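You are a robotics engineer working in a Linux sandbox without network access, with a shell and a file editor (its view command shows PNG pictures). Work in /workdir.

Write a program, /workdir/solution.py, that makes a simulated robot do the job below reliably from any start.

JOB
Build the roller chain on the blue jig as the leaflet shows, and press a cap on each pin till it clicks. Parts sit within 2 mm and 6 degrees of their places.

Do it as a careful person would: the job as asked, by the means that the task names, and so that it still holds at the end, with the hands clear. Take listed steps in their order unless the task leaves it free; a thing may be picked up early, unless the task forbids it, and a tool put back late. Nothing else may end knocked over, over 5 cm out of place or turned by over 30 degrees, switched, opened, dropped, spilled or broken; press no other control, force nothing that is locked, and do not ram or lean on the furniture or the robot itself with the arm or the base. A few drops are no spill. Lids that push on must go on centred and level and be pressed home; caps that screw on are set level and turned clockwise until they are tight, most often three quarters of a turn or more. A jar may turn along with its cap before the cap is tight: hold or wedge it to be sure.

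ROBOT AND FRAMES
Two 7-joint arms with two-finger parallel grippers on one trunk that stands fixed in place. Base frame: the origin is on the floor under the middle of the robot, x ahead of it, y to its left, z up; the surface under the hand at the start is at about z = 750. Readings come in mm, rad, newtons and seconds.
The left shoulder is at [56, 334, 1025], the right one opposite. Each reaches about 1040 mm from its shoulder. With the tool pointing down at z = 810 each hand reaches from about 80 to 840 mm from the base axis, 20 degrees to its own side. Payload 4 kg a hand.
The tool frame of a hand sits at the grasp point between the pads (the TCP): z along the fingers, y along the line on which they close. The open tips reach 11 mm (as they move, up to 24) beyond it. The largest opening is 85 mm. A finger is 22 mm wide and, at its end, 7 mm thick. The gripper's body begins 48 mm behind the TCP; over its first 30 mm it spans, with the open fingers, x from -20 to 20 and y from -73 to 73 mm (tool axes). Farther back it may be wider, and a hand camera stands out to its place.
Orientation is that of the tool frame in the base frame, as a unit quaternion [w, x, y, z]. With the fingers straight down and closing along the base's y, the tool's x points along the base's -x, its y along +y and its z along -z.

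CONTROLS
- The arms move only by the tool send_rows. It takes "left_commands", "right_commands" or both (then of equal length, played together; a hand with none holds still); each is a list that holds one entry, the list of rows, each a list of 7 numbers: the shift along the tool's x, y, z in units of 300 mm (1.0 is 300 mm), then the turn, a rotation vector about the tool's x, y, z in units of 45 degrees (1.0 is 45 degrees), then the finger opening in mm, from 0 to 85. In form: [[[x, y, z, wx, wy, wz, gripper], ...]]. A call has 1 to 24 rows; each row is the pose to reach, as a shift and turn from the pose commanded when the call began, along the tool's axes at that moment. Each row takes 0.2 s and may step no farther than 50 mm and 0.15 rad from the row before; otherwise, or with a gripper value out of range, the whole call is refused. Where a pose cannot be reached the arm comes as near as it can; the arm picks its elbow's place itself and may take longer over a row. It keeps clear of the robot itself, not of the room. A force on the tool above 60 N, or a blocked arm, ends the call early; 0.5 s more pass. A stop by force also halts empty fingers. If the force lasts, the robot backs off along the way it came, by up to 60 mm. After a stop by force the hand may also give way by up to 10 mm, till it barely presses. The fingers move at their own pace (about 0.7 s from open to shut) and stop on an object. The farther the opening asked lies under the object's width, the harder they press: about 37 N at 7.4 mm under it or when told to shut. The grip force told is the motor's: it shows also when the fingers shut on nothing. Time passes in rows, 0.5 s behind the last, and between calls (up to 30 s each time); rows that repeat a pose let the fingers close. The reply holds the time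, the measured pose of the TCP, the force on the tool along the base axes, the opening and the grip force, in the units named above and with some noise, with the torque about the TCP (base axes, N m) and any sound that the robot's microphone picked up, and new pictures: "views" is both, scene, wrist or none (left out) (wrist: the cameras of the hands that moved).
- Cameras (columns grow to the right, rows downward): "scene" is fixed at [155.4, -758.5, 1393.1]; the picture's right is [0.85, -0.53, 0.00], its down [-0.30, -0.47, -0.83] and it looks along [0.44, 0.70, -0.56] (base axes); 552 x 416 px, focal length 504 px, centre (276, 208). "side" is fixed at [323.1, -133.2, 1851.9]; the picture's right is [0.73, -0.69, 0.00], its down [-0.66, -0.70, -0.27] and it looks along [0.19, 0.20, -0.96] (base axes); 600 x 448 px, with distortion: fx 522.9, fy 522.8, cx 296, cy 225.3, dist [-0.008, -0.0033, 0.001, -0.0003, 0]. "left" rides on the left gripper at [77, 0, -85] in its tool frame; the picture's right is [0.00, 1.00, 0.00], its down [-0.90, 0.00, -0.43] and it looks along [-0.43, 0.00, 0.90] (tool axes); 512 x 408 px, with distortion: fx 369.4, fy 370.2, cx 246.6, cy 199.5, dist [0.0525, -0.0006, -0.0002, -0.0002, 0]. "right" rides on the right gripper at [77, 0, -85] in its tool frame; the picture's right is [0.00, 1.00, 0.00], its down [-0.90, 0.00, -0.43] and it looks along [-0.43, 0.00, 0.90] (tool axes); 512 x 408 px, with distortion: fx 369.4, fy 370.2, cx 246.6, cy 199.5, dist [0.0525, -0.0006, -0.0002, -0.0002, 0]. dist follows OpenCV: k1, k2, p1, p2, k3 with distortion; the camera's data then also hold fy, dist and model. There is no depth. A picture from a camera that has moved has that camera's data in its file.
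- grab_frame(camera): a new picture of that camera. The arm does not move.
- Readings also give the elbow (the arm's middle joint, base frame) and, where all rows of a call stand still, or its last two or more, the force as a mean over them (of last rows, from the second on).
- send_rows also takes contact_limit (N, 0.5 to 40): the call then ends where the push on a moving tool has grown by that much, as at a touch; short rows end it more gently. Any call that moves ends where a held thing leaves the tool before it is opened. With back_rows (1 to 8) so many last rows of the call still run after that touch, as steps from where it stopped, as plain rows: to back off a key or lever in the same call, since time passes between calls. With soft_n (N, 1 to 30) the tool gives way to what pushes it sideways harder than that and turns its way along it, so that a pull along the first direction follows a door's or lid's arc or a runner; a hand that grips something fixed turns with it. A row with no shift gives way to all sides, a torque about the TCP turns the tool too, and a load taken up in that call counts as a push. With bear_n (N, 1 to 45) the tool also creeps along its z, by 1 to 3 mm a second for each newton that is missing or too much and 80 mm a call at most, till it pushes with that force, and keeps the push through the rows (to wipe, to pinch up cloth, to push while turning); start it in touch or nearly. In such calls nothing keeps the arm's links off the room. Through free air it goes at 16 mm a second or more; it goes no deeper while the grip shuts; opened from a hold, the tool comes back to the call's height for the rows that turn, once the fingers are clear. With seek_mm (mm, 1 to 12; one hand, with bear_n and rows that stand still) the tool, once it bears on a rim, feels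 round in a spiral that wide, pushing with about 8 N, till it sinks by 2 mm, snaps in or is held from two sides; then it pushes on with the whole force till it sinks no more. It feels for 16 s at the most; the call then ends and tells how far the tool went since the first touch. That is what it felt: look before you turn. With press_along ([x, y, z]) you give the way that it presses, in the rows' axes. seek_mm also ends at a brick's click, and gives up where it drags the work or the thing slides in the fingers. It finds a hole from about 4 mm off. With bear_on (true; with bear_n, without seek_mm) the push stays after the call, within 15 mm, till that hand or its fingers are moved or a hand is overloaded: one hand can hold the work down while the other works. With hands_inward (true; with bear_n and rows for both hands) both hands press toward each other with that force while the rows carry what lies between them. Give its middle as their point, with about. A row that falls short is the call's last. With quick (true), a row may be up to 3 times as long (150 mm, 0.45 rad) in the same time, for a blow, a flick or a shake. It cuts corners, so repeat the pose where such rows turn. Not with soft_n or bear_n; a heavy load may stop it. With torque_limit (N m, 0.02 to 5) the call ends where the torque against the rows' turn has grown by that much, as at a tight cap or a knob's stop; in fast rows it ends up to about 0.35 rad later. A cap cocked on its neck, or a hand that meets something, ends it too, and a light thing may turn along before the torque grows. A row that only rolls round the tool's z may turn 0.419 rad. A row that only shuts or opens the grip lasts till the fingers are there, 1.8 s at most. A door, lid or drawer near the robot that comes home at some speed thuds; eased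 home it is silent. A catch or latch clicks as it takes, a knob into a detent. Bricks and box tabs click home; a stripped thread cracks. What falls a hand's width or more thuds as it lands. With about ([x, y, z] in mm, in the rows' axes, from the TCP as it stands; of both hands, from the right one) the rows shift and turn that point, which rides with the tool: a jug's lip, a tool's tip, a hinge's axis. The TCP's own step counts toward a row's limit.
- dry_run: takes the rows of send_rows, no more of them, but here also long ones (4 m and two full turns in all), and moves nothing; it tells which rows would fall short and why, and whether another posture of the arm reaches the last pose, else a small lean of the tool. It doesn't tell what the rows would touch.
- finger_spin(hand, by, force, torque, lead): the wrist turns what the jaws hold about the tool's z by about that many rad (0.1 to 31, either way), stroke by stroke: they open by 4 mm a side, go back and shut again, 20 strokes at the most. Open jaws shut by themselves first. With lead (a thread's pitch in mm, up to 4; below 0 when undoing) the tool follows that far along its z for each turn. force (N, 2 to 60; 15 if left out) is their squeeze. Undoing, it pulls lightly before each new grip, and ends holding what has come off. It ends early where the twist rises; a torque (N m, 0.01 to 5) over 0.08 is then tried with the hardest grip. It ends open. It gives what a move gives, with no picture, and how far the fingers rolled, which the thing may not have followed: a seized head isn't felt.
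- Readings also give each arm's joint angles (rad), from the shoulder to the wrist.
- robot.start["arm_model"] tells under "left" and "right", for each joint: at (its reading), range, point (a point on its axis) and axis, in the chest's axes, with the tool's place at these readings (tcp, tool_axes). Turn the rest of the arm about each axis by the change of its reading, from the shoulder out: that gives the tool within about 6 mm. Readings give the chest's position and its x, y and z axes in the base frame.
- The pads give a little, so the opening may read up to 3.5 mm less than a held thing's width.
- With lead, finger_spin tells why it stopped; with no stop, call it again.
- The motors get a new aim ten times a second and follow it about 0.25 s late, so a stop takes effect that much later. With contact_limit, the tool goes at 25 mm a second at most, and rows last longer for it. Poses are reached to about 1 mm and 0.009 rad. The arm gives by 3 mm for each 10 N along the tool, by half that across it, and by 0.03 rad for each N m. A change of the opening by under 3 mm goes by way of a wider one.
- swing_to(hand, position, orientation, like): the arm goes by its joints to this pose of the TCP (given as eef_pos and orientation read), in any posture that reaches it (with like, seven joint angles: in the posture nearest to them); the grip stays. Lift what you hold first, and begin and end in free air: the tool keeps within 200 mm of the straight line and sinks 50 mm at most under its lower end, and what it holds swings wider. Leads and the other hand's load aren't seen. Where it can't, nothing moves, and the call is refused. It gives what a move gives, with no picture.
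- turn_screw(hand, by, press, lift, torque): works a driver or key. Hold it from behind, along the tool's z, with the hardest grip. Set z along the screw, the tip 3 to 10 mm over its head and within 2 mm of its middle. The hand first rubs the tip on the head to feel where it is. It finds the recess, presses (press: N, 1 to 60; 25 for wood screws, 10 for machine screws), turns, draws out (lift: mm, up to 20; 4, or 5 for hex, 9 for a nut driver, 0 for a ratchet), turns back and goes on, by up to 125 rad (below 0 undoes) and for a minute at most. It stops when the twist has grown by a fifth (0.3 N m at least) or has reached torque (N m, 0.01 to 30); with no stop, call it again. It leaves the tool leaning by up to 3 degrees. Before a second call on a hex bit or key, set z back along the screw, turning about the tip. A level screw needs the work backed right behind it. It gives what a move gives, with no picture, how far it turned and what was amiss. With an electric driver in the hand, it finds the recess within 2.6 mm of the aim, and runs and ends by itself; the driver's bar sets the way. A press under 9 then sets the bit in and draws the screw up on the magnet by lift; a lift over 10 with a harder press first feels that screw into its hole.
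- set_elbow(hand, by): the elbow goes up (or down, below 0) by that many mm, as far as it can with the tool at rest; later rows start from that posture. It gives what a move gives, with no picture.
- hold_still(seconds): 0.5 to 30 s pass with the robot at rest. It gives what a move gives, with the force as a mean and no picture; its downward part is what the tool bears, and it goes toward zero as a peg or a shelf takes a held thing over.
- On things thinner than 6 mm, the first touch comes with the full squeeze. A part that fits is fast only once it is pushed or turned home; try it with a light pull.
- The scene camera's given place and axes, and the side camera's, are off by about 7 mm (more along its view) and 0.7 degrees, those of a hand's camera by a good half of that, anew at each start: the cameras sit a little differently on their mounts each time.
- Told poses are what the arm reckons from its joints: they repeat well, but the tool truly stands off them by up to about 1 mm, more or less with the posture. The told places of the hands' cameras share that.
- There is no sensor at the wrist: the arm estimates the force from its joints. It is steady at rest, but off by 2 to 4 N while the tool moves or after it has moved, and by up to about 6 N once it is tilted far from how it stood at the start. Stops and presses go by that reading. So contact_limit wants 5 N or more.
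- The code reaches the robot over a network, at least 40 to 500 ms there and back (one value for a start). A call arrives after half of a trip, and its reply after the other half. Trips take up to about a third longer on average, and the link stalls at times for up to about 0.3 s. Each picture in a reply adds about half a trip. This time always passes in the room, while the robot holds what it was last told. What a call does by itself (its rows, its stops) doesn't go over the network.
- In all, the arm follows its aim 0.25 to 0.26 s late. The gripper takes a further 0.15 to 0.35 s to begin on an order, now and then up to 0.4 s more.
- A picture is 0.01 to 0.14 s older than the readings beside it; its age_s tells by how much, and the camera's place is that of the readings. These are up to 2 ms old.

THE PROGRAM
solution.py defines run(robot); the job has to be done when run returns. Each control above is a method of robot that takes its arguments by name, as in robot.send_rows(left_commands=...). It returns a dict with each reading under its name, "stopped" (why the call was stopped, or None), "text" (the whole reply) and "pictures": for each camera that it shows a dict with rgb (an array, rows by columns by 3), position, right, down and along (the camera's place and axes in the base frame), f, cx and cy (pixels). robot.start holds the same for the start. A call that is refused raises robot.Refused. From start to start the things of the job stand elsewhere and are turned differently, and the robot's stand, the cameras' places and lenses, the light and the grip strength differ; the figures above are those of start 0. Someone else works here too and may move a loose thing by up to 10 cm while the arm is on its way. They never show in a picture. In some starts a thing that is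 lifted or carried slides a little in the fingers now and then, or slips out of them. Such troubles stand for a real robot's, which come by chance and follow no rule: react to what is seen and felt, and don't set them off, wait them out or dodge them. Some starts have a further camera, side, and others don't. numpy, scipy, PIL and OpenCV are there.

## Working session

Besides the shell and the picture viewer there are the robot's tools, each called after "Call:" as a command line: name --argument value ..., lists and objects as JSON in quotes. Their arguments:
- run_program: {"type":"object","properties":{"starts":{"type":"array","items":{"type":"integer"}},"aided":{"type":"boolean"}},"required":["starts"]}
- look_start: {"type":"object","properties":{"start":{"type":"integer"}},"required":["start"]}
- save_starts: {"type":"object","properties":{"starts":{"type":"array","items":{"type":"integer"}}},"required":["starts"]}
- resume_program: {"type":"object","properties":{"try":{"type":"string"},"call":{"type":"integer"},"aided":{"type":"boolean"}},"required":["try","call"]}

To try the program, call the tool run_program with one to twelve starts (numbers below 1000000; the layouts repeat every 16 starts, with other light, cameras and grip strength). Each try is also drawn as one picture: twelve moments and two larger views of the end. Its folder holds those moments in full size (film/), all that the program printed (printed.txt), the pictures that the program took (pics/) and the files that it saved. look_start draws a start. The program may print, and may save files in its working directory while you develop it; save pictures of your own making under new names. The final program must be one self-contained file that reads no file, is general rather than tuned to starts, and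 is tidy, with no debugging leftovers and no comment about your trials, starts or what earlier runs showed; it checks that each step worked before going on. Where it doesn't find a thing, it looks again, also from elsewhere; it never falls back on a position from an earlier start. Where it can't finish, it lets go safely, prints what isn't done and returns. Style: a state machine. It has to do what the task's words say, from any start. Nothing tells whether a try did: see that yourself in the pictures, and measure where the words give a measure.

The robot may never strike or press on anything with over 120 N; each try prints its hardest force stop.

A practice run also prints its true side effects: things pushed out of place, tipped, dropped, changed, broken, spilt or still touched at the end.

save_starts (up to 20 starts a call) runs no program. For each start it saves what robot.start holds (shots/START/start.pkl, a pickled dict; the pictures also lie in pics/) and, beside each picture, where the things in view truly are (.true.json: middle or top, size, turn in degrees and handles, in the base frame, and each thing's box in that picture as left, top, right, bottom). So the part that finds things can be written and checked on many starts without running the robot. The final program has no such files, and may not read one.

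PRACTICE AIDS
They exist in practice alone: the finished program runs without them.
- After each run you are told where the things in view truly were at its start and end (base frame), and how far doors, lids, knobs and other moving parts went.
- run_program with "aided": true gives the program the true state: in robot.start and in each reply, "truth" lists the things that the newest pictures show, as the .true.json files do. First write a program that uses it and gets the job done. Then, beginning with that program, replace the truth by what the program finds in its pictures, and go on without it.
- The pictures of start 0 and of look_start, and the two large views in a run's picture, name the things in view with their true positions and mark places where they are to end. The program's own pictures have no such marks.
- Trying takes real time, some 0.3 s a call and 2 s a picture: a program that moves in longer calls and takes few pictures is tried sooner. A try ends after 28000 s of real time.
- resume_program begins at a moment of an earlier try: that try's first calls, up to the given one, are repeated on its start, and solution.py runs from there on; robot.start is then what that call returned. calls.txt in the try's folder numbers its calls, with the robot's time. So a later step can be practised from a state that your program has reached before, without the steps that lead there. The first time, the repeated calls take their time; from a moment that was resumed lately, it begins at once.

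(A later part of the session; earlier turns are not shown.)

```bash
cd /workdir/dev; cat src/a_geometry.py src/b_shapes.py
```

```text
"""Builds the roller chain on the blue jig: pins, outer plates, roller links, outer plates, caps.

Lengths are in mm, angles in rad, and poses in the robot's base frame unless a name says otherwise.
"""
from collections import namedtuple
from contextlib import suppress
from copy import copy
from functools import cached_property, lru_cache
from itertools import combinations, product
from operator import itemgetter

import cv2
import numpy as np
from scipy.linalg import block_diag
from scipy.optimize import least_squares
from scipy.spatial import ConvexHull
from scipy.spatial.transform import Rotation

# ---------------------------------------------------------------- geometry

X, Y, Z = np.eye(3)
DEG = np.pi / 180
FINGERS_DOWN = np.diag([-1.0, 1.0, -1.0])


def norm(vector):
    return float(np.sqrt(np.dot(vector, vector)))


def unit(vectors):
    return vectors / (np.linalg.norm(vectors, axis=-1, keepdims=True) + 1e-12)


def cross(a, b):
    return np.array([a[1] * b[2] - a[2] * b[1], a[2] * b[0] - a[0] * b[2], a[0] * b[1] - a[1] * b[0]])


def wrap(angle):
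    return (angle + np.pi) % (2 * np.pi) - np.pi


def spin(rotvec):
    return cv2.Rodrigues(np.asarray(rotvec, float))[0]


def trued(rot):
    """The rotation without the rounding errors that products of rotations gather."""
    return 1.5 * rot - 0.5 * rot @ rot.T @ rot


def rotvec_of(rot):
    return Rotation.from_matrix(rot).as_rotvec()


def tool_rot(yaw, lean=0.0, roll=0.0):
    """A tool that points down, leant about its closing axis; a lean below 0 raises the camera."""
    return spin(yaw * Z) @ spin(-lean * Y) @ spin(roll * X) @ FINGERS_DOWN


def tool_angles(rot):
    """Yaw, lean and roll, as tool_rot takes them."""
    m = rot @ FINGERS_DOWN
    return np.array([np.arctan2(m[1, 0], m[0, 0]), np.arcsin(np.clip(m[2, 0], -1, 1)),
                     np.arctan2(m[2, 1], m[2, 2])])


class Pose:
    def __init__(self, pos=(0, 0, 0), rot=np.eye(3)):
        self.pos, self.rot = np.array(pos, float), rot

    def __matmul__(self, other):
        return Pose(self.pos + self.rot @ other.pos, self.rot @ other.rot)

    def __call__(self, points):
        return np.asarray(points) @ self.rot.T + self.pos

    def local(self, points):
        return (points - self.pos) @ self.rot

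    def inverse(self):
        return Pose(-self.pos @ self.rot, self.rot.T)

    def raised(self, height):
        return Pose(self.pos + height * Z, self.rot)

    def nudged(self, twist, pivot=None):
        """Turned about the pivot (or its own origin) by the last three numbers and shifted by the first three."""
        pivot, turn = self.pos if pivot is None else pivot, spin(twist[3:])
        return Pose(pivot + turn @ (self.pos - pivot) + twist[:3], trued(turn @ self.rot))

    def twist_from(self, other):
        return np.r_[self.pos - other.pos, rotvec_of(self.rot @ other.rot.T)]

    def distance(self, other, lever):
        """How far apart the two poses are, with a turn counted at a lever of this length."""
        return norm(self.twist_from(other) * np.repeat([1, lever], 3))


class Solids:
    """A body made of convex pieces, each given by its corners."""

    def __init__(self, pieces):
        self.pieces = [np.array(piece, float) for piece in pieces]
        faces = [np.unique(ConvexHull(piece).equations.round(5), axis=0) for piece in self.pieces]
        most = max(map(len, faces))
        self.faces = np.array([np.resize(face, (most, 4)) for face in faces])
        self.corners = np.concatenate(self.pieces)
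        self.cores = np.concatenate([piece.mean(0) + share * (piece - piece.mean(0))
                                     for piece in self.pieces for share in (0.15, 0.65)])
        self.radius = np.linalg.norm(self.corners, axis=1).max()

    def depths(self, points):
        """How deep each of the points lies in the body; below 0 where it is outside."""
        return -(self.faces[..., :3] @ points.T + self.faces[..., 3:]).max(1).min(0)

    def blocks(self, points, eye):
        """Which of the points the body hides from the eye."""
        normals, offsets = self.faces[..., :3], self.faces[..., 3:]
        at_point = normals @ points.T + offsets
        slope = (normals @ eye)[..., None] + offsets - at_point
        crossing = -at_point / np.where(abs(slope) < 1e-9, 1e-9, slope)
        enter = np.where(slope < 0, crossing, 0).max(1)
        leave = np.where(slope < 0, 1, crossing).min(1)
        return (np.maximum(enter, 0) < np.minimum(leave, 1)).any(0)


def disc(x, low, high, radius):
    angles = np.arange(12) * np.pi / 6
    return [(x + radius * np.cos(a), radius * np.sin(a), z) for a in angles for z in (low, high)]


def box(xs, ys, zs):
    return list(product(xs, ys, zs))


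# ---------------------------------------------------------------- what the parts look like

TABLE = 750.0
PITCH = 50.0
SPIKE_HEIGHT, POST_HEIGHT, RAIL_HEIGHT = 20.0, 32.0, 10.0


def circle(x, y, radius, count):
    angles = (np.arange(count) + 0.5) * 2 * np.pi / count
    outward = np.c_[np.cos(angles), np.sin(angles)]
    return [x, y] + radius * outward, outward


def rectangle(half_x, half_y, step, y=0.0):
    xs, ys = (np.linspace(-half, half, 2 * round(2 * half / step) + 1)[1::2] for half in (half_x, half_y))
    sides = [(x, y + s * half_y, 0, s) for s in (1, -1) for x in xs]
    sides += [(s * half_x, y + along, s, 0) for s in (1, -1) for along in ys]
    return np.hsplit(np.array(sides), 2)


def side_plate():
    """The outline of a chain plate: two round ends and a waist."""
    ends, outward = circle(PITCH / 2, 0, 12.9, 26)
    keep = outward[:, 0] > -0.5
    x = np.linspace(-15, 15, 11)
    waist = np.c_[x, 9.9 + 0.004 * x ** 2], unit(np.c_[-0.008 * x, np.ones(len(x))])
    half = np.r_[ends[keep], waist[0]], np.r_[outward[keep], waist[1]]
    return np.r_[half[0], -half[0]], np.r_[half[1], -half[1]]


# How red, green and blue change across an edge, going away from the material.
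ANY, LIGHTER, DARKER, REDDER = (0, 0, 0), (1, 1, 1), (-1, -1, -1), (1, 0, 0)
LESS_ORANGE, LESS_YELLOW = (-1, 0.5, 0.5), (-0.5, -0.5, 1)


def rim(outline, z, face, change=ANY, crease=0.0, hole=False):
    """The edge where a wall meets a flat face that looks up (1) or down (-1).

    Its weight is 1 against the background, and crease where both surfaces show.
    """
    points, outward = outline
    count = len(points)
    return (np.c_[points, np.full(count, z)], np.c_[outward, np.zeros(count)] * (-1 if hole else 1),
            np.full(count, face), np.tile(change, (count, 1)), np.full(count, crease), np.full(count, hole))


class Shape:
    """A part: its rims, its round walls (x, from z, to z, radius, points a side, change) and its solid pieces."""

    def __init__(self, name, tint, rims, tubes, pieces):
        self.name, self.tint, self.tubes, self.solids = name, tint, tubes, Solids(pieces)
        self.points, self.walls, self.faces, self.changes, self.creases, self.holes = map(np.concatenate, zip(*rims))
        self.height = np.ptp(self.solids.corners[:, 2])

    def edges(self, eye):
        """The edges that show from eye: points, tangents, outward directions, colour changes and weights."""
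        sight = eye - self.points
        face, wall = self.faces * sight[:, 2] > 0, (self.walls * sight).sum(1) > 0
        weights = np.where(face & wall, self.creases, np.where(self.holes, face, face | wall))
        lifted = self.faces[:, None] * Z
        parts = [(self.points, np.cross(Z, self.walls), np.where(face[:, None], self.walls, lifted),
                  self.changes * (self.holes | (face != wall))[:, None], weights,
                  self.points + 0.4 * self.walls + np.where(self.holes[:, None], 1.2, 0.4) * lifted)]
        for x, low, high, radius, count, change in self.tubes:
            spread = np.arccos(min(1.0, radius / np.hypot(eye[0] - x, eye[1])))
            angles = np.arctan2(eye[1], eye[0] - x) + np.repeat([spread, -spread], count)
            outward = np.c_[np.cos(angles), np.sin(angles), 0 * angles]
            points = x * X + radius * outward + np.outer(np.tile(np.linspace(low, high, count), 2), Z)
            parts.append((points, 0 * points + Z, outward, 0 * points + change, np.ones(2 * count),
                          points + 0.4 * outward))
        *columns, probes = map(np.concatenate, zip(*parts))
        shown = np.flatnonzero(columns[4] > 0)
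        shown = shown[~self.solids.blocks(probes[shown], eye)]
        return [column[shown] for column in columns]


def plate_pieces(low, high):
    return [disc(-PITCH / 2, low, high, 12.9), disc(PITCH / 2, low, high, 12.9),
            box((-PITCH / 2, PITCH / 2), (-9.8, 9.8), (low, high))]


ENDS = (-PITCH / 2, PITCH / 2)
SPIKES = PITCH * np.array([-1.5, -0.5, 0.5, 1.5])
POSTS = PITCH * np.array([-2.5, 2.5])
STAND_SPIKES = 45 * np.array([-1.5, -0.5, 0.5, 1.5])

PIN = Shape(
    "pin", "steel",
    [rim(circle(0, 0, 5.3, 18), 23.9, 1, crease=0.5), rim(circle(0, 0, 2.45, 10), 24, 1, DARKER, 1, hole=True),
     rim(circle(0, 0, 9, 24), -20, 1, LIGHTER), rim(circle(0, 0, 9, 24), -21, -1, LIGHTER),
     rim(circle(0, 0, 5.6, 12), -23.8, -1, crease=0.5), rim(circle(0, 0, 2.45, 10), -24, -1, DARKER, 1, hole=True)],
    [(0, -17, 19, 5.9, 7, LIGHTER)],
    [disc(0, -24, 24, 5.9), disc(0, -21, -20, 9)])
CAP = Shape(
    "cap", "orange",
    [rim(circle(0, 0, 9.4, 28), 5 * s, s, LESS_ORANGE, 0.6) for s in (1, -1)]
    + [rim(circle(0, 0, 2.45, 12), 5, 1, crease=1, hole=True), rim(circle(0, 0, 6.4, 16), -5, -1, DARKER, 1, hole=True)],
    [(0, -3, 3, 9.3, 3, LESS_ORANGE)],
    [disc(0, -5, 5, 9.4)])
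PLATE = Shape(
    "plate", "slate",
    [rim(side_plate(), 2 * s, s) for s in (1, -1)]
    + [rim(circle(x, 0, 6.75, 16), 2 * s, s, hole=True) for s in (1, -1) for x in ENDS],
    [], plate_pieces(-2, 2))
LINK = Shape(
    "link", "yellow",
    [rim(side_plate(), z * s, face * s, LESS_YELLOW, 0.7) for s in (1, -1) for z, face in ((15.3, 1), (11.3, -1))]
    + [rim(circle(x, 0, 6.4, 16), 14.5 * s, s, DARKER, 1, hole=True) for s in (1, -1) for x in ENDS],
    [], plate_pieces(11.3, 15.3) + plate_pieces(-15.3, -11.3) + [disc(x, -11.3, 11.3, 11) for x in ENDS])
JIG = Shape(
    "jig", "blue",
    [rim(rectangle(164.8, 34.7, 5.5), z, face, REDDER) for z, face in ((-0.3, 1), (-10.8, -1))]
    + [rim(circle(x, 0, 10.9, 24), 9, 1, crease=1) for x in POSTS]
    + [rim(circle(x, y, 4.15, 8), 3.4, 1, crease=1) for x in (-153, 153) for y in (-24, 24)],
    [(x, 2, 14, 2.2, 5, ANY) for x in SPIKES],
    [box((-164.5, 164.5), (-34.5, 34.5), (-12, 0))] + [disc(x, 0, SPIKE_HEIGHT, 2.2) for x in SPIKES]
    + [disc(x, 0, z, radius) for x in POSTS for z, radius in ((9, 10.9), (POST_HEIGHT, 5.8))])
STAND = Shape(
    "pin stand", "wood",
    [rim(rectangle(95, 25, 6), z, face, LESS_ORANGE, 0.5) for z, face in ((0, 1), (-14, -1))],
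    [(x, 2, 10, 2, 3, ANY) for x in STAND_SPIKES],
    [box((-95, 95), (-25, 25), (-14, 0))] + [disc(x, 0, 12, 2) for x in STAND_SPIKES])
REST = Shape(
    "plate rest", "wood",
    [rim(rectangle(100, 30, 6), z, face, LESS_ORANGE, 0.5) for z, face in ((0, 1), (-8, -1))]
    + [rim(rectangle(100, 3, 6, y), RAIL_HEIGHT, 1, crease=1) for y in (-16, 16)],
    [], [box((-100, 100), (-30, 30), (-8, 0))] + [box((-100, 100), (y - 3, y + 3), (0, RAIL_HEIGHT)) for y in (-16, 16)])


class Thing:
    def __init__(self, shape, pose):
        self.shape, self.pose, self.credit = shape, pose, None


# ---------------------------------------------------------------- what the gripper looks like

def tip_reach(opening):
    """How far the finger tips stand beyond the TCP: they swing on 57.5 mm links."""
    return np.sqrt(57.5 ** 2 - (opening / 2 - 5.7) ** 2) - 33


@lru_cache(maxsize=None)
def finger_solids(opening):
    """Both fingers in the tool frame: the pads, the links behind them and the knuckles."""
    inner, tip = opening / 2, tip_reach(opening)
    pad = box((-11, 11), (0, 7.5), (-38, -4)) + box((-7.5, 7.5), (0, 7.5), [0])
    follower = box((-8, 8), (5, 10.5), [-9]) + box((-9, 9), (5, 14), [-20]) + box((-9, 9), (5, 20), [-50])
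    knuckle = box((-20, 20), (1, 17), (-38, -46)) + box((-20, 20), (6 - inner, 28 - inner), [-75 - tip])
    driver = box((-12, 12), (6, 30), (-36, -46)) + box((-12, 12), (20 - inner, 72 - inner), [-62 - tip])
    return Solids([(np.array(piece) + [0, inner, tip]) * [1, side, 1]
                   for piece in (pad, follower, knuckle, driver) for side in (1, -1)])
```

```bash
cd /workdir/dev; cat src/c_view.py
```

```text
# ---------------------------------------------------------------- pictures, and fitting shapes to them

class View:
    """A picture from a hand's camera, with the hand as it stood, the camera's mount and its colour for the table."""

    def __init__(self, picture, tool, opening, mount, grey):
        self.picture, self.tool, self.opening, self.grey = picture, tool, opening, grey
        self.rgb, self.camera, self.fingers = picture["rgb"], tool @ mount, finger_solids(round(opening))
        self.focal = np.array([picture["f"], picture.get("fy", picture["f"])])
        self.centre = np.array([picture["cx"], picture["cy"]])
        self.distortion = np.array(picture.get("dist", np.zeros(5)), float)
        self.size = np.array(self.rgb.shape[1::-1])

    def project(self, points):
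        local = self.camera.local(points)
        flat = np.clip(local[..., :2] / np.maximum(local[..., 2:], 1.0), -3, 3)
        x, y = flat[..., 0], flat[..., 1]
        r2 = np.minimum(x * x + y * y, 1.0)
        k1, k2, p1, p2, k3 = self.distortion
        radial = 1 + r2 * (k1 + r2 * (k2 + r2 * k3))
        return self.centre + self.focal * np.stack([x * radial + 2 * p1 * x * y + p2 * (r2 + 2 * x * x),
                                                    y * radial + 2 * p2 * x * y + p1 * (r2 + 2 * y * y)], -1)

    def locate(self, pixels, height):
        """Where the rays through these pixels come down to that height."""
        matrix = np.r_[np.c_[np.diag(self.focal), self.centre], [Z]]
        flat = cv2.undistortPoints(np.array(pixels, float).reshape(-1, 1, 2), matrix, self.distortion)[:, 0]
        rays = np.c_[flat, np.ones(len(flat))] @ self.camera.rot.T
        return self.camera.pos + rays * ((height - self.camera.pos[2]) / np.minimum(rays[:, 2:], -0.05))

    def shows(self, pixels, margin=3):
        return ((pixels > margin) & (pixels < self.size - 1 - margin)).all(-1)

    def scale(self, point):
        """Pixels to a mm at that point."""
        return self.focal[0] / max(self.camera.local(point)[2], 30.0)

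    def looks_down_on(self, point):
        """Whether the point is in the picture, and seen steeply enough to judge a part there."""
        sight = self.camera.pos - point
        return self.shows(self.project(point), -20) and 0.6 * norm(sight) < sight[2]

    def outline_mask(self, solids, pose, grow=0):
        mask = np.zeros(self.rgb.shape[:2], np.uint8)
        for piece in solids.pieces:
            hull = cv2.convexHull(self.project(pose(piece)).round().astype(np.int32))
            cv2.fillConvexPoly(mask, hull, 1)
            if grow:
                cv2.polylines(mask, [hull], True, 1, 2 * grow)
        return mask > 0

    @cached_property
    def finger_mask(self):
        return self.outline_mask(self.fingers, self.tool, 3)

    def tone(self):
        """The smoothed picture's colours as multiples of the table's."""
        return cv2.GaussianBlur(self.rgb / np.float32(self.grey), (0, 0), 0.7)

    @cached_property
    def light(self):
        """The picture with its shadows lifted, for finding edges."""
        return 100 * (self.tone() + 0.04) ** 0.6

    def slopes(self):
        """How strongly the picture changes along each of eight directions."""
        dx, dy = (cv2.Sobel(self.light, -1, *order, scale=0.125) for order in ((1, 0), (0, 1)))
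        return np.array([np.linalg.norm(dx * np.float32(np.cos(a)) + dy * np.float32(np.sin(a)), axis=2)
                         for a in np.arange(8) * np.pi / 8])

    @cached_property
    def specks(self):
        """How much darker than its surroundings each thin feature is, as a share of their brightness."""
        brightness = self.tone().mean(2) + 0.04
        kernel = round_kernel(1 + 2.5 * self.scale(self.locate(self.centre, TABLE)[0]))
        return (1 - brightness / cv2.morphologyEx(brightness, cv2.MORPH_CLOSE, kernel)) * ~self.finger_mask

    @cached_property
    def tints(self):
        """Masks of the colours that tell the things apart."""
        red, green, blue = cv2.split(np.log(cv2.GaussianBlur(self.tone(), (0, 0), 1.0) + 0.03))
        warm, yellow = red - green, green - blue
        glare = (self.rgb[..., 0] > 242) & (warm + yellow > 0.1)
        masks = {"blue": warm + yellow < -0.32,
                 "orange": (warm > 0.45) & (yellow > 0.1) | glare & (warm > 0.15),
                 "yellow": ((yellow > 0.3) | glare) & (yellow > 1.95 * warm),
                 "wood": (warm > 0.17) & (warm < 0.45) & (yellow > 0.7 * warm) & (yellow < 1.8 * warm),
                 "slate": (abs(warm) < 0.15) & (yellow > -0.3) & (yellow + 0.15 * green < -0.08),
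                 "steel": cv2.dilate(self.slopes().max(0), np.ones((7, 7))) > 5,
                 "table": (abs(warm) < 0.1) & (abs(yellow) < 0.12) & (green > -1.0) & (green < 0.35)}
        return {name: mask & ~self.finger_mask for name, mask in masks.items()}


def round_kernel(radius):
    return cv2.getStructuringElement(cv2.MORPH_ELLIPSE, (2 * round(radius) + 1,) * 2)


def sample(image, pixels):
    flat = pixels.reshape(len(pixels), -1, 2).astype(np.float32)
    values = cv2.remap(image, flat, None, cv2.INTER_LINEAR, borderMode=cv2.BORDER_REPLICATE)
    return values.reshape(pixels.shape[:-1] + image.shape[2:])


class Outline:
    """The edges that a thing shows in a view, where neither the fingers nor other things hide them."""

    def __init__(self, view, thing, others=()):
        eye, pose = view.camera.pos, thing.pose
        points, tangents, normals, changes, weights = thing.shape.edges(pose.local(eye))
        points, tangents, normals = pose(points), tangents @ pose.rot.T, normals @ pose.rot.T
        pixels = view.project(points)
        along = unit(view.project(points + 0.2 * tangents) - pixels)
        across = along[:, ::-1] * [1, -1]
        across *= np.sign((across * (view.project(points + 0.2 * normals) - pixels)).sum(1, keepdims=True) + 1e-9)
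        probes = points + 0.3 * normals
        shown = view.shows(pixels) & ~view.fingers.blocks(view.tool.local(probes), view.tool.local(eye))
        sight = unit(pose.pos - eye)
        for other in others:
            offset = other.pose.pos - eye
            aside = norm(offset - sight * (offset @ sight))
            if other is not thing and aside < thing.shape.solids.radius + other.shape.solids.radius:
                shown &= ~other.shape.solids.blocks(other.pose.local(probes), other.pose.local(eye))
        self.view, self.share = view, weights[shown].sum() / (weights.sum() + 1e-9)
        self.points, self.pixels, self.along, self.across, self.changes, self.weights = (
            column[shown] for column in (points, pixels, along, across, changes, weights))

    def edge_offsets(self, window):
        """For each point: how many pixels outward the best edge within the window lies, and its strength."""
        steps = np.arange(-window - 1, window + 1.1, 0.5)
        grid = (self.pixels[:, None, None] + steps[:, None, None] * self.across[:, None, None]
                + np.array([-1.0, 0.0, 1.0])[:, None] * self.along[:, None, None])
        patch = sample(self.view.light, grid)
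        profile = patch.mean(2)
        change = profile[:, 2:] - profile[:, :-2]
        slope, expected = np.linalg.norm(change, axis=-1), (change[:, 1:-1] * self.changes[:, None]).sum(-1) >= 0
        askew = np.linalg.norm(patch[:, 2:-2, 2] - patch[:, 2:-2, 0], axis=-1) / 2
        before, here, after, steps = slope[:, :-2], slope[:, 1:-1], slope[:, 2:], steps[2:-2]
        strength = np.where(expected & (here >= before) & (here > after), np.maximum(here - askew, 0), 0)
        best = np.arange(len(here)), (np.sqrt(strength) * np.exp(-0.5 * (steps / window) ** 2)).argmax(1)
        vertex = 0.25 * (before - after) / np.minimum(before - 2 * here + after, -1e-6)
        return steps[best[1]] + np.clip(vertex[best], -0.25, 0.25), strength[best]

    def equations(self, origin, window):
        """How each edge point moves with a twist about origin, how far it should move, and its weight."""
        offsets, strength = self.edge_offsets(window)
        moved = self.view.project(self.points[:, None] + 0.1 * np.eye(3)) - self.pixels[:, None]
        shift = (moved * self.across[:, None]).sum(-1) / 0.1
        weights = self.weights * strength ** 2 / (strength ** 2 + 3.0 ** 2)
        return np.c_[shift, np.cross(self.points - origin, shift)], offsets, weights

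    def agreement(self):
        """From 0 to 1: how much of the outline lies on clear edges of the picture."""
        if len(self.points) < 8:
            return 0.0
        offsets, strength = self.edge_offsets(2)
        tolerance = 0.55 + 0.15 * self.view.scale(self.points.mean(0))
        votes = strength / (strength + 2.0) * np.exp(-0.5 * (offsets / tolerance) ** 2)
        return float(votes @ self.weights / self.weights.sum())


def stiffness(shifts, turns, axes=np.eye(3)):
    """The weight of a prior that allows these shifts (mm) and turns (degrees) along and about the axes."""
    frame = np.kron(np.eye(2), axes)
    return frame @ np.diag(np.r_[shifts, DEG * np.array(turns)] ** -2.0) @ frame.T


def fit(views, things, prior, windows, others=(), anchor=None):
    """Moves the things, as one body, onto the edges in the views. Returns the weight of the result.

    A seventh unknown takes up how far blur moves all edges outward, which would else pass for distance.
    """
    anchor = anchor or things[0].pose
    weight = prior = block_diag(prior, 0.4 ** -2)
    for window in windows:
        body = things[0].pose
        outlines = [Outline(view, thing, [*things, *others]) for view in views for thing in things]
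        rows = [outline.equations(body.pos, window) for outline in outlines if len(outline.points)]
        if not rows:
            break
        jacobian, offsets, weights = map(np.concatenate, zip(*rows))
        jacobian = np.c_[jacobian, np.ones(len(offsets))]
        drift, twist = np.r_[body.twist_from(anchor), 0], np.zeros(7)
        for spread in np.geomspace(window, 0.2 + 0.15 * window, 5):
            robust = weights / (1 + ((offsets - jacobian @ twist) / spread) ** 2) / 0.7 ** 2
            weight = (jacobian.T * robust) @ jacobian + prior
            twist = np.linalg.solve(weight, (jacobian.T * robust) @ offsets - prior @ drift)
        for thing in things:
            thing.pose = thing.pose.nudged(twist[:6], body.pos)
    return np.linalg.inv(np.linalg.inv(weight)[:6, :6])


# ---------------------------------------------------------------- the jig, and calibrating the cameras on it

def table_grey(views):
    """A camera's colour for the table, from where its views show the table in front of the robot."""
    spots = np.array(box(np.arange(300, 650, 7.0), np.arange(-350, 350, 7.0), [TABLE]))
    colours = []
    for view in views:
        pixels = view.project(spots)
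        columns, rows = pixels[view.shows(pixels)].astype(int).T
        colours.append(view.rgb[rows, columns][~view.finger_mask[rows, columns]])
    return np.maximum(np.median(np.concatenate(colours), axis=0), 1)


def patches(views, shape):
    """Poses for a board of this shape: the patches of its colour and size in the views."""
    length, width = np.ptp(shape.solids.corners[:, :2], axis=0)
    votes = np.zeros((550, 800), np.uint8)
    for view in views:
        mask = cv2.morphologyEx(view.tints[shape.tint].astype(np.uint8), cv2.MORPH_OPEN, np.ones((5, 5)))
        if mask.any():
            cells = (view.locate(np.argwhere(mask)[:, ::-1], TABLE + 10)[:, :2] / 2 + [0, 400]).astype(int)
            votes[tuple(cells[((cells >= 0) & (cells < votes.shape)).all(1)].T)] = 1
    count, labels = cv2.connectedComponents(cv2.dilate(votes, round_kernel(10)))
    for label in range(1, count):
        cells = np.argwhere((labels == label) & (votes > 0))
        middle, sides, angle = cv2.minAreaRect((cells * 2 - [-1, 799]).astype(np.float32))
        if -45 < max(sides) - length < 50 and -20 < min(sides) - width < 40:
            yaw = (angle * DEG + (sides[0] < sides[1]) * np.pi / 2) % np.pi
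            yield Pose([*middle, TABLE - shape.solids.corners[:, 2].min()], spin(yaw * Z))


def fit_to_patch(views, board, prior):
    """Moves a board onto the patch of its colour, from up to a few cm away."""
    views = [copy(view) for view in views]
    for view in views:
        patch = cv2.GaussianBlur(view.tints[board.shape.tint] * np.float32(-50), (0, 0), 1.5)
        view.light = patch[..., None] * np.float32(board.shape.changes[0])
    fit(views, [board], prior, (30, 20, 10, 5))


def sight_jig(view, guess):
    """The jig's pose in the camera's frame and the weight of that measure, or None where it shows badly."""
    jig = Thing(JIG, guess)
    if Outline(view, jig).share < 0.3:
        return None
    fit_to_patch([view], jig, stiffness([10, 10, 10], [0.5, 0.5, 2]))
    weight = fit([view], [jig], stiffness([10, 10, 10], [1, 1, 2]), (4, 3, 2, 2))
    if Outline(view, jig).agreement() < 0.45:
        return None
    arm_error = np.linalg.inv(stiffness([0.7, 0.7, 0.7], [0.12, 0.12, 0.12]))
    return view.camera.inverse() @ jig.pose, np.linalg.cholesky(np.linalg.inv(np.linalg.inv(weight) + arm_error)).T


def calibrate(views_by_hand, mounts, guess):
    """The cameras' true mounts and the jig's pose, which together explain all views of the jig."""
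    sightings = [(hand, view.tool, *seen) for hand, views in enumerate(views_by_hand) for view in views
                 for seen in [sight_jig(view, guess)] if seen]
    looseness = np.r_[np.tile([5, 5, 8, 0.01, 0.01, 0.01], 2), 50, 50, 0.2]

    def unpack(x):
        return ([mount @ Pose().nudged(x[6 * k:6 * k + 6]) for k, mount in enumerate(mounts)],
                guess.nudged(np.r_[x[12:14], 0, 0, 0, x[14]]))

    def residuals(x):
        cameras, pose = unpack(x)
        return np.concatenate([root @ (tool @ cameras[hand] @ seen).twist_from(pose)
                               for hand, tool, seen, root in sightings] + [x / looseness])

    solution = least_squares(residuals, np.zeros(15), x_scale=looseness, loss="soft_l1", f_scale=2)
    return *unpack(solution.x), [sum(hand == k for hand, *_ in sightings) for k in range(2)]
```

```bash
cd /workdir/dev; cat src/d_scene.py
```

```text
# ---------------------------------------------------------------- finding the loose parts

# The ways to rest: the tilt of the part's z in degrees, its middle's height, and quarter turns from how it is built in.
STANCES = {LINK: [(0, 15.3, 0), (90, 12.9, 1), (180, 15.3, 0)],
           CAP: [(0, 5, 0), (90, 9.4, 1), (180, 5, 2)],
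           PLATE: [(0, 2, 0), (180, 2, 0)],
           PIN: [(0, 24, 0), (94, 7.5, 1), (180, 24, 2)]}
# The ways for a plate or a link to lean on something: its roll and its pitch in degrees.
LEANINGS = [(30, 0), (55, 0), (80, 0), (0, 18), (0, 36), (30, 20), (30, -20), (55, 20), (55, -20)]
NEEDED = {PIN: 4, PLATE: 4, LINK: 3, CAP: 4}
BORES = {PIN: [(0, 3)], PLATE: [(x, 7) for x in ENDS], LINK: [(x, 7) for x in ENDS]}
ROUND = (PIN, CAP)
TINT_REACH = {LINK: 12, CAP: 3, PLATE: 2, PIN: 5}
TINT_SHARE = {LINK: 0.12, CAP: 0.5, PLATE: 0.35, PIN: 0.3}
CLEAR, SURE, LIKELY = 0.68, 0.56, 0.42
BORDER = 120
CLIP = -20.5 * Z


def rests(shape):
    """For each stance that looks different, its poses on a surface at height 0."""
    for tilt, height, turns in STANCES[shape]:
        yaws = range(0, 180, 6) if shape not in ROUND else range(0, 360, 10) if turns == 1 else [0]
        if turns or not tilt:
            yield [Pose(height * Z, spin(yaw * DEG * Z) @ spin(tilt * DEG * X)) for yaw in yaws]


def leanings(shape):
    """For each way to lean, its poses with the lowest corner at height 0."""
    for roll, pitch in LEANINGS:
        rot = spin(pitch * DEG * Y) @ spin(roll * DEG * X)
        height = -(shape.solids.corners @ rot[2]).min()
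        yield [Pose(height * Z, spin(yaw * DEG * Z) @ rot) for yaw in range(0, 360, 8)]


def settled(shape, rot):
    """The way to rest nearest to this rotation, and its quarter turns."""
    up = rot[2]
    tilt, height, turns = min(STANCES[shape], key=lambda stance: abs(stance[0] * DEG - np.arccos(np.clip(up[2], -1, 1))))
    pivot = cross(rot @ (np.sin(tilt * DEG) * unit(up * [shape in ROUND, 1, 0]) + np.cos(tilt * DEG) * Z), Z)
    return Pose(height * Z, spin(unit(pivot) * np.arcsin(min(norm(pivot), 1))) @ rot), turns


def matches(view, shape, stances, seeds, supports):
    """Scored poses, centred on seed pixels, in which the shape's outline falls on edges of the view."""
    tolerance = round_kernel(1.3 * view.scale(view.locate(view.centre, TABLE)[0]))
    slopes, votes = view.slopes(), np.full((8, *(view.size[::-1] + 2 * BORDER)), 0.4, np.float32)
    for k in range(8):
        strength = np.maximum(slopes[k] - 1.5 * slopes[k - 4] - 0.7, 0)
        layer = cv2.dilate(strength / (strength + 2), tolerance)
        votes[k, BORDER:-BORDER, BORDER:-BORDER] = np.where(view.finger_mask, 0.4, layer)
    seeds = 2 * np.argwhere(seeds[::2, ::2])[:, ::-1]
    tiles = seeds // 48 @ [1, 100]
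    for tile in np.unique(tiles):
        pixels = seeds[tiles == tile]
        middle, starts = pixels.mean(0), (pixels + BORDER) @ [1, votes.shape[2]]
        levels = supports(np.concatenate([view.locate(pixels, TABLE + z) for z in (5, 25, 45)]))
        for level, poses in product(levels, stances):
            scored, centre = [], view.locate(middle, level + poses[0].pos[2])[0]
            for rest in poses:
                pose = Pose(centre, rest.rot)
                points, tangents, _, _, weights = shape.edges(pose.local(view.camera.pos))
                outline, ahead = view.project(pose([points, points + 0.2 * tangents]))
                layers = (np.round(np.arctan2(*(ahead - outline).T[::-1]) * 8 / np.pi).astype(int) + 4) % 8
                offsets = np.clip(outline - middle, -BORDER, BORDER).round().astype(int) @ [1, votes.shape[2]]
                scores = votes.take(starts[:, None] + (offsets + layers * votes[0].size)) @ weights / weights.sum()
                scored.append((scores.max(), pixels[scores > scores.max() - 0.005].mean(0), pose))
            score, pixel, pose = max(scored, key=itemgetter(0))
            yield score, Pose(view.locate(pixel, pose.pos[2])[0], pose.rot)


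def is_lying_pin(thing):
    return thing.shape is PIN and abs(thing.pose.rot[2, 2]) < 0.6


def streak(view, pose):
    """From 0 to 1: how clearly a lying pin shows the bright streak that runs along its shaft."""
    axis = pose.rot[:, 2]
    aside = unit(np.cross(axis, view.camera.pos - pose.pos))
    pixels = view.project(pose.pos + np.arange(-12, 19, 2.0)[:, None, None] * axis + np.arange(-7, 7.1, 0.5)[:, None] * aside)
    patch = sample(view.light, pixels[view.shows(pixels).all(1) | (np.arange(len(pixels)) == 8)]).mean(-1)
    profile = patch.mean(0)
    ridge = profile.max() - max(profile[:profile.argmax() + 1].min(), profile[profile.argmax():].min())
    return ridge / (ridge + 10) * profile.var() / (patch.var(1).mean() + 1)


def clip_darkness(view, pose, shifts):
    """For each shift of a pin: how black the view is where its clip shows."""
    ring = np.c_[circle(0, 0, 7.7, 20)[0], np.zeros(20)] + CLIP
    eye = pose.local(view.camera.pos)
    ring = ring[ring[:, :2] @ unit(eye[:2]) > -4]
    return sample(view.specks, view.project(pose(ring) + shifts[:, None])).mean(1)


def shift_grid(reach):
    steps = np.arange(-reach, reach + 0.1, 0.5)
    return np.array(box(steps, steps, [0]))


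def traced(pose, views):
    """A lying pin's pose from its clip and its streak, as its sides mirror the table and show no edges."""
    shifts = shift_grid(5)
    for _ in range(2):
        darkness = sum(clip_darkness(view, pose, shifts) for view in views)
        pose = Pose(pose.pos + shifts[darkness.argmax()], pose.rot)
        swung = [pose.nudged(np.r_[0, 0, 0, angle * DEG * Z], pose(CLIP)) for angle in range(-10, 11, 2)]
        pose = max(swung, key=lambda pose: sum(streak(view, pose) for view in views))
    return pose


def credit(thing, views, others):
    """How well the views bear the thing out, from 0 to 1, or None where none shows enough of it."""
    marks, weights, tinted = [], [], []
    for view in views:
        share, seen = Outline(view, thing, others).share, copy(thing)
        if share < 0.55:
            continue
        if is_lying_pin(seen):
            beyond = max(streak(view, seen.pose @ Pose(way * Z)) for way in (-42, 38))
            darkness = clip_darkness(view, seen.pose, shift_grid(1)).max()
            marks.append(max(streak(view, seen.pose) - beyond, 0) * min(darkness / 0.3, 1.2) * 0.8)
        else:
            fit([view], [seen], stiffness([1, 1, 0.1], [0.1, 0.1, 0.1]), (3, 2) if len(views) > 1 else (), others)
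            marks.append(Outline(view, seen, others).agreement())
        inside = view.outline_mask(seen.shape.solids, seen.pose) & ~view.finger_mask
        warm = (view.tints["wood"] | view.tints["yellow"])[inside].sum() / (inside.sum() + 1)
        if seen.shape is PLATE:
            facing = abs(unit(view.camera.pos - seen.pose.pos) @ seen.pose.rot[:, 2])
            marks[-1] *= np.clip(facing / 0.4, 0.3, 1) * np.clip((0.65 - warm) / 0.25, 0.3, 1)
        elif is_lying_pin(seen):
            marks[-1] *= np.clip((0.95 - warm) / 0.25, 0.3, 1)
        tinted.append(view.tints[seen.shape.tint][inside].sum() / (inside.sum() + 1) / TINT_SHARE[seen.shape])
        weights.append((share * view.scale(seen.pose.pos)) ** 2)
    return np.average(marks, weights=weights) * (0.5 + 0.5 * min(max(tinted), 1)) if marks else None


def fitted(shape, guess, views, others, shifts, turns):
    """A part fitted to the views, with its credit."""
    part = Thing(shape, guess)
    if is_lying_pin(part) and views:
        part.pose = traced(guess, views)
    else:
        fit(views, [part], stiffness(shifts, turns), (6, 4, 3, 2, 2), others)
    part.credit = credit(part, views, others)
    return part


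def right_way_round(cap, views, others):
    """The cap or its reverse: an end that shows is taken for the open one unless the closed one fits far better."""
    near = [view for view in views if view.scale(cap.pose.pos) > 1.3]
    facing, view = max(((unit(cap.pose.local(view.camera.pos))[2], view) for view in near),
                       key=lambda pair: abs(pair[0]), default=(0, None))
    if abs(facing) < 0.25:
        return cap
    reverse = copy(cap)
    reverse.pose = cap.pose @ Pose(rot=spin(np.pi * X))
    marks = [credit(part, [view], others) or 0 for part in (cap, reverse)]
    return cap if max(marks) < SURE or marks[0] - marks[1] > 0.14 * np.sign(facing) else reverse


def overlap(thing, other):
    """Whether the two would stand in each other, elsewhere than in a bore."""
    if norm(thing.pose.pos - other.pose.pos) > thing.shape.solids.radius + other.shape.solids.radius:
        return False
    shared = np.concatenate([cores[b.shape.solids.depths(b.pose.local(cores)) > 1]
                             for a, b in ((thing, other), (other, thing)) for cores in [a.pose(a.shape.solids.cores)]])
    for part in (thing, other):
        for x, radius in BORES.get(part.shape, ()):
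            shared = shared[np.linalg.norm(part.pose.local(shared)[:, :2] - [x, 0], axis=1) > radius]
    return len(shared) > 0


def clearance(points, things):
    """How near the points come to the things."""
    return -max(thing.shape.solids.depths(thing.pose.local(points)).max() for thing in things)


def is_borne(part, others):
    """Whether the part's lower half rests on the table or on another thing."""
    points = part.pose(np.r_[part.shape.solids.corners, part.shape.solids.cores])
    height = points[:, 2].min() - TABLE
    return abs(height) < 4 or height > 0 and clearance(points[points[:, 2] < part.pose.pos[2]], others) < 4


def same_patch(thing, other, views):
    """Whether the two are alike and cover much the same pixels in one of the views."""
    if thing.shape is not other.shape or norm(thing.pose.pos - other.pose.pos) > 60:
        return False
    pairs = ([view.outline_mask(part.shape.solids, part.pose) for part in (thing, other)] for view in views
             if view.looks_down_on(thing.pose.pos))
    return any((a & b).sum() > 0.5 * (a | b).sum() for a, b in pairs)


class Relief:
    """How high things stand over each square mm of the table."""
    CORNER, CELLS = np.array([0, -900]), (1200, 1800)

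    def __init__(self, heights=None):
        self.heights = np.full(self.CELLS, TABLE, np.float32) if heights is None else heights

    @classmethod
    def cells(cls, points):
        spots = np.clip(points[..., :2] - cls.CORNER, 0, np.subtract(cls.CELLS, 1)).round().astype(np.int32)
        return spots[..., 0], spots[..., 1]

    def at(self, points):
        return self.heights[self.cells(points)]

    def with_things(self, things):
        drawn = np.zeros_like(self.heights)
        pieces = [thing.pose(piece) for thing in things for piece in thing.shape.solids.pieces]
        for corners in sorted(pieces, key=lambda corners: corners[:, 2].max()):
            cv2.fillConvexPoly(drawn, cv2.convexHull(np.stack(self.cells(corners)[::-1], -1)), corners[:, 2].max())
        return Relief(np.maximum(self.heights, drawn))

    def widened(self, margin):
        return Relief(cv2.dilate(self.heights, round_kernel(margin)))


def surroundings(views, fixtures):
    """The relief of what no view shows to be table: clutter rises from its sides, the leaflet from its foot."""
    rows, columns = np.mgrid[:Relief.CELLS[0]:3, :Relief.CELLS[1]:3]
    spots = np.stack([rows + Relief.CORNER[0] + 1, columns + Relief.CORNER[1] + 1, 0 * rows + TABLE], -1)
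    free = (spots[..., 0] < 300) | (Relief().with_things(fixtures).widened(20).at(spots) > TABLE)
    paper = np.zeros_like(free)
    for view in views:
        smooth = view.tints["table"] & (cv2.GaussianBlur(view.slopes().max(0), (0, 0), 1) < 2.5)
        _, labels, sizes, _ = cv2.connectedComponentsWithStats(smooth.astype(np.uint8), connectivity=4)
        table = cv2.dilate((smooth & (sizes[labels, cv2.CC_STAT_AREA] > 5000)).astype(np.uint8), round_kernel(2))
        pixels = view.project(spots)
        free |= view.shows(pixels) & (sample(table, pixels) > 0) & (spots[..., 0] < 1000)
        paper |= view.shows(pixels) & (sample(view.tone(), pixels).min(-1) > 1.2)
    bulky = cv2.morphologyEx((~free).astype(np.uint8), cv2.MORPH_OPEN, round_kernel(12))
    paper = cv2.morphologyEx(paper * bulky, cv2.MORPH_OPEN, round_kernel(4))
    clutter = np.minimum(7 * cv2.distanceTransform(bulky, cv2.DIST_L2, 5), 80)
    leaflet = np.minimum(7 * np.cumsum(bulky * (np.cumsum(paper, axis=0) > 0), axis=0), 290)
    return Relief(cv2.resize(np.float32(TABLE + np.maximum(clutter, leaflet)), Relief.CELLS[::-1]))


def board_mark(board, views, others):
    """How well the views bear out a wooden board, or None where they show too little of it."""
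    outlines = [outline for outline in (Outline(view, board, others) for view in views) if outline.share > 0.2]
    return np.average([o.agreement() for o in outlines], weights=[o.share for o in outlines]) if outlines else None


def best_board(guesses, views, others):
    """The board that fits the views best, of those near the guesses."""
    boards = [copy(guess) for guess in guesses]
    for board in boards:
        fit_to_patch(views, board, stiffness([8, 8, 0.1], [0.1, 0.1, 4]))
    boards = [Thing(board.shape, board.pose @ Pose([x, y, 0])) for board in guesses + boards
              for x, y in ((0, 0), (-7, 0), (7, 0), (0, -4), (0, 4))]
    for board in boards:
        fit(views, [board], stiffness([5, 5, 0.1], [0.1, 0.1, 2]), (6, 5, 4, 3, 2), others)
    return max(boards, key=lambda board: board_mark(board, views, others) or 0)


class Scene:
    """All that is known to be on the table."""

    def __init__(self, jig, views):
        self.jig, self.boards, self.loose, self.built = jig, [], [], {}
        for pose in patches(views, REST):
            guesses = [Thing(shape, Pose([*pose.pos[:2], TABLE + top], pose.rot)) for shape, top in ((STAND, 14), (REST, 8))]
            self.boards.append(best_board(guesses, views, []))
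        self.around = surroundings(views, [jig, *self.boards])

    def things(self, without=None):
        return [thing for thing in (self.jig, *self.boards, *self.built.values(), *self.loose) if thing is not without]

    def lacking(self, shape):
        return NEEDED[shape] - sum(thing.shape is shape for thing in self.things())

    def room(self, without=None):
        return Room(self.around.with_things(self.things(without)))

    def supports(self, spots):
        """The heights of the surfaces under these spots."""
        under, levels = np.full(len(spots), TABLE), set()
        for board in (self.jig, *self.boards):
            over = (abs(board.pose.local(spots)[:, :2]) < board.shape.solids.corners[:, :2].max(0)).all(1)
            under[over] = round(board.pose.pos[2])
            if board.shape is REST and over.any():
                levels.add(TABLE + 8 + RAIL_HEIGHT)
        for part in self.built.values():
            if (abs(part.pose.local(spots)[:, :2]) < part.shape.solids.corners[:, :2].max(0)).all(1).any():
                levels.add(round(part.pose.pos[2] + part.shape.height / 2))
        return levels.union(under)

    def refined(self, thing, views):
        """A copy of a loose part, fitted to the views: as it rests, or tilted where it may lean on something."""
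        shape, others = thing.shape, self.things(thing)
        views = [view for view in views if view.shows(view.project(thing.pose.pos), -20)]
        (rest, turns), corners = settled(shape, thing.pose.rot), thing.pose(shape.solids.corners)
        under = min(self.supports(corners), key=lambda level: abs(level + rest.pos[2] - thing.pose.pos[2]))
        play = 5 if shape is CAP and turns == 1 else 0.2
        level = fitted(shape, Pose([*thing.pose.pos[:2], under]) @ rest, views, others, [4, 4, 0.2], [play, play, 5])
        if shape is CAP:
            level = right_way_round(level, views, others)
        if is_lying_pin(thing) or (level.credit or 0) > 0.75 or clearance(corners, others) > 12:
            return level
        tilted = fitted(shape, thing.pose, views, others, [4, 4, 4], [8, 8, 5])
        return tilted if (tilted.credit or 0) > (level.credit or 0) + 0.08 and is_borne(tilted, others) else level

    def seated(self, slot, views, least, without=None):
        """Whether the views show a part in this slot, with at least that credit."""
        seat = self.jig.pose @ slot.pose
        seen = fitted(slot.shape, seat, views, self.things(without), [2, 2, 0.7], [2, 2, 2])
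        return (seen.credit or 0) > least and seen.pose.distance(seat, 30) < 4

    def clashes(self, part, views=()):
        return any(overlap(part, other) or same_patch(part, other, views) for other in self.things())

    def admit(self, rivals, least, most, views):
        """Adds the parts with at least that merit, the best first and so many at most. Returns their number."""
        before = len(self.loose)
        for merit, part in sorted(rivals, key=itemgetter(0), reverse=True):
            if merit > least and len(self.loose) < before + most and not self.clashes(part, views):
                self.loose.append(part)
        return len(self.loose) - before

    def follow_boards(self, views):
        """Finds a wooden board again that has been pushed."""
        for board in self.boards:
            others = self.things(board)
            mark = board_mark(board, views, others)
            if mark is not None and mark < 0.35:
                guesses = [Thing(board.shape, Pose([*pose.pos[:2], board.pose.pos[2]], pose.rot))
                           for pose in patches(views, REST) if norm(pose.pos - board.pose.pos) < 120]
                found = best_board([board, *guesses], views, others)
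                if (board_mark(found, views, others) or 0) > max(mark + 0.12, 0.33):
                    board.pose = found.pose

    def update(self, views, sought=None, doubted=None):
        """Fits the known things again, forgets the parts that have gone, and finds those that are lacking."""
        self.follow_boards(views)
        doubtful = [doubted] if doubted else []
        for part in self.loose:
            again = self.refined(part, views) if any(view.looks_down_on(part.pose.pos) for view in views) else None
            if again and again.credit is not None:
                part.pose, part.credit = again.pose, again.credit
                if part.credit < LIKELY and part is not doubted:
                    doubtful.append(part)
        for shape in STANCES:
            known = [part for part in doubtful if part.shape is shape]
            self.loose = [part for part in self.loose if part not in known]
            wanted = max(self.lacking(shape), len(known), shape is sought)
            rivals = [(part.credit + 0.1, part) for part in known]
            if wanted:
                rivals += [(part.credit, part) for part in self.discover(views, shape, list(rests(shape)))]
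                wanted -= self.admit(rivals, CLEAR, wanted, views)
            if wanted and shape is sought and shape not in ROUND:
                rivals += [(part.credit - 0.05, part) for part in self.discover(views, shape, list(leanings(shape)))]
            self.admit(rivals, LIKELY, wanted, views)

    def in_the_open(self, spots):
        """Which of the spots lie on the part of the table that the hands work on, clear of leaflet and clutter."""
        return (self.around.at(spots) < TABLE + 15) & (abs(spots[:, :2] - [600, 0]) < [340, 640]).all(1)

    def discover(self, views, shape, stances):
        """Parts of this shape, in or near these stances, that may explain what the known things don't."""
        guesses = []
        for view in views:
            seeds = view.tints[shape.tint].copy()
            for thing in (*self.built.values(), *self.loose):
                seeds &= ~view.outline_mask(thing.shape.solids, thing.pose, 3)
            if shape is not PIN:
                seeds = cv2.morphologyEx(seeds.astype(np.uint8), cv2.MORPH_OPEN, round_kernel(2)) > 0
            reach = TINT_REACH[shape] * view.scale(view.locate(view.centre, TABLE)[0])
            seeds = (cv2.distanceTransform((~seeds).astype(np.uint8), cv2.DIST_L2, 3) < reach) & ~view.finger_mask
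            if seeds.any():
                seeds[seeds] = self.in_the_open(view.locate(np.argwhere(seeds)[:, ::-1], TABLE + 30))
                guesses += [match for match in matches(view, shape, stances, seeds, self.supports) if match[0] > 0.5]
        found = []
        for _, pose in sorted(guesses, key=itemgetter(0), reverse=True):
            guess = Thing(shape, pose)
            rivals = [other for other in found if overlap(guess, other)]
            if len(rivals) < 6 and all((rival.credit or 0) < CLEAR for rival in rivals) and len(found) < 40:
                if not self.clashes(guess):
                    found.append(self.refined(guess, views))
        ring = np.c_[circle(0, 0, 12, 8)[0], np.zeros(8)]
        return [thing for thing in found if thing.credit and self.in_the_open(thing.pose.pos + ring).all()]
```

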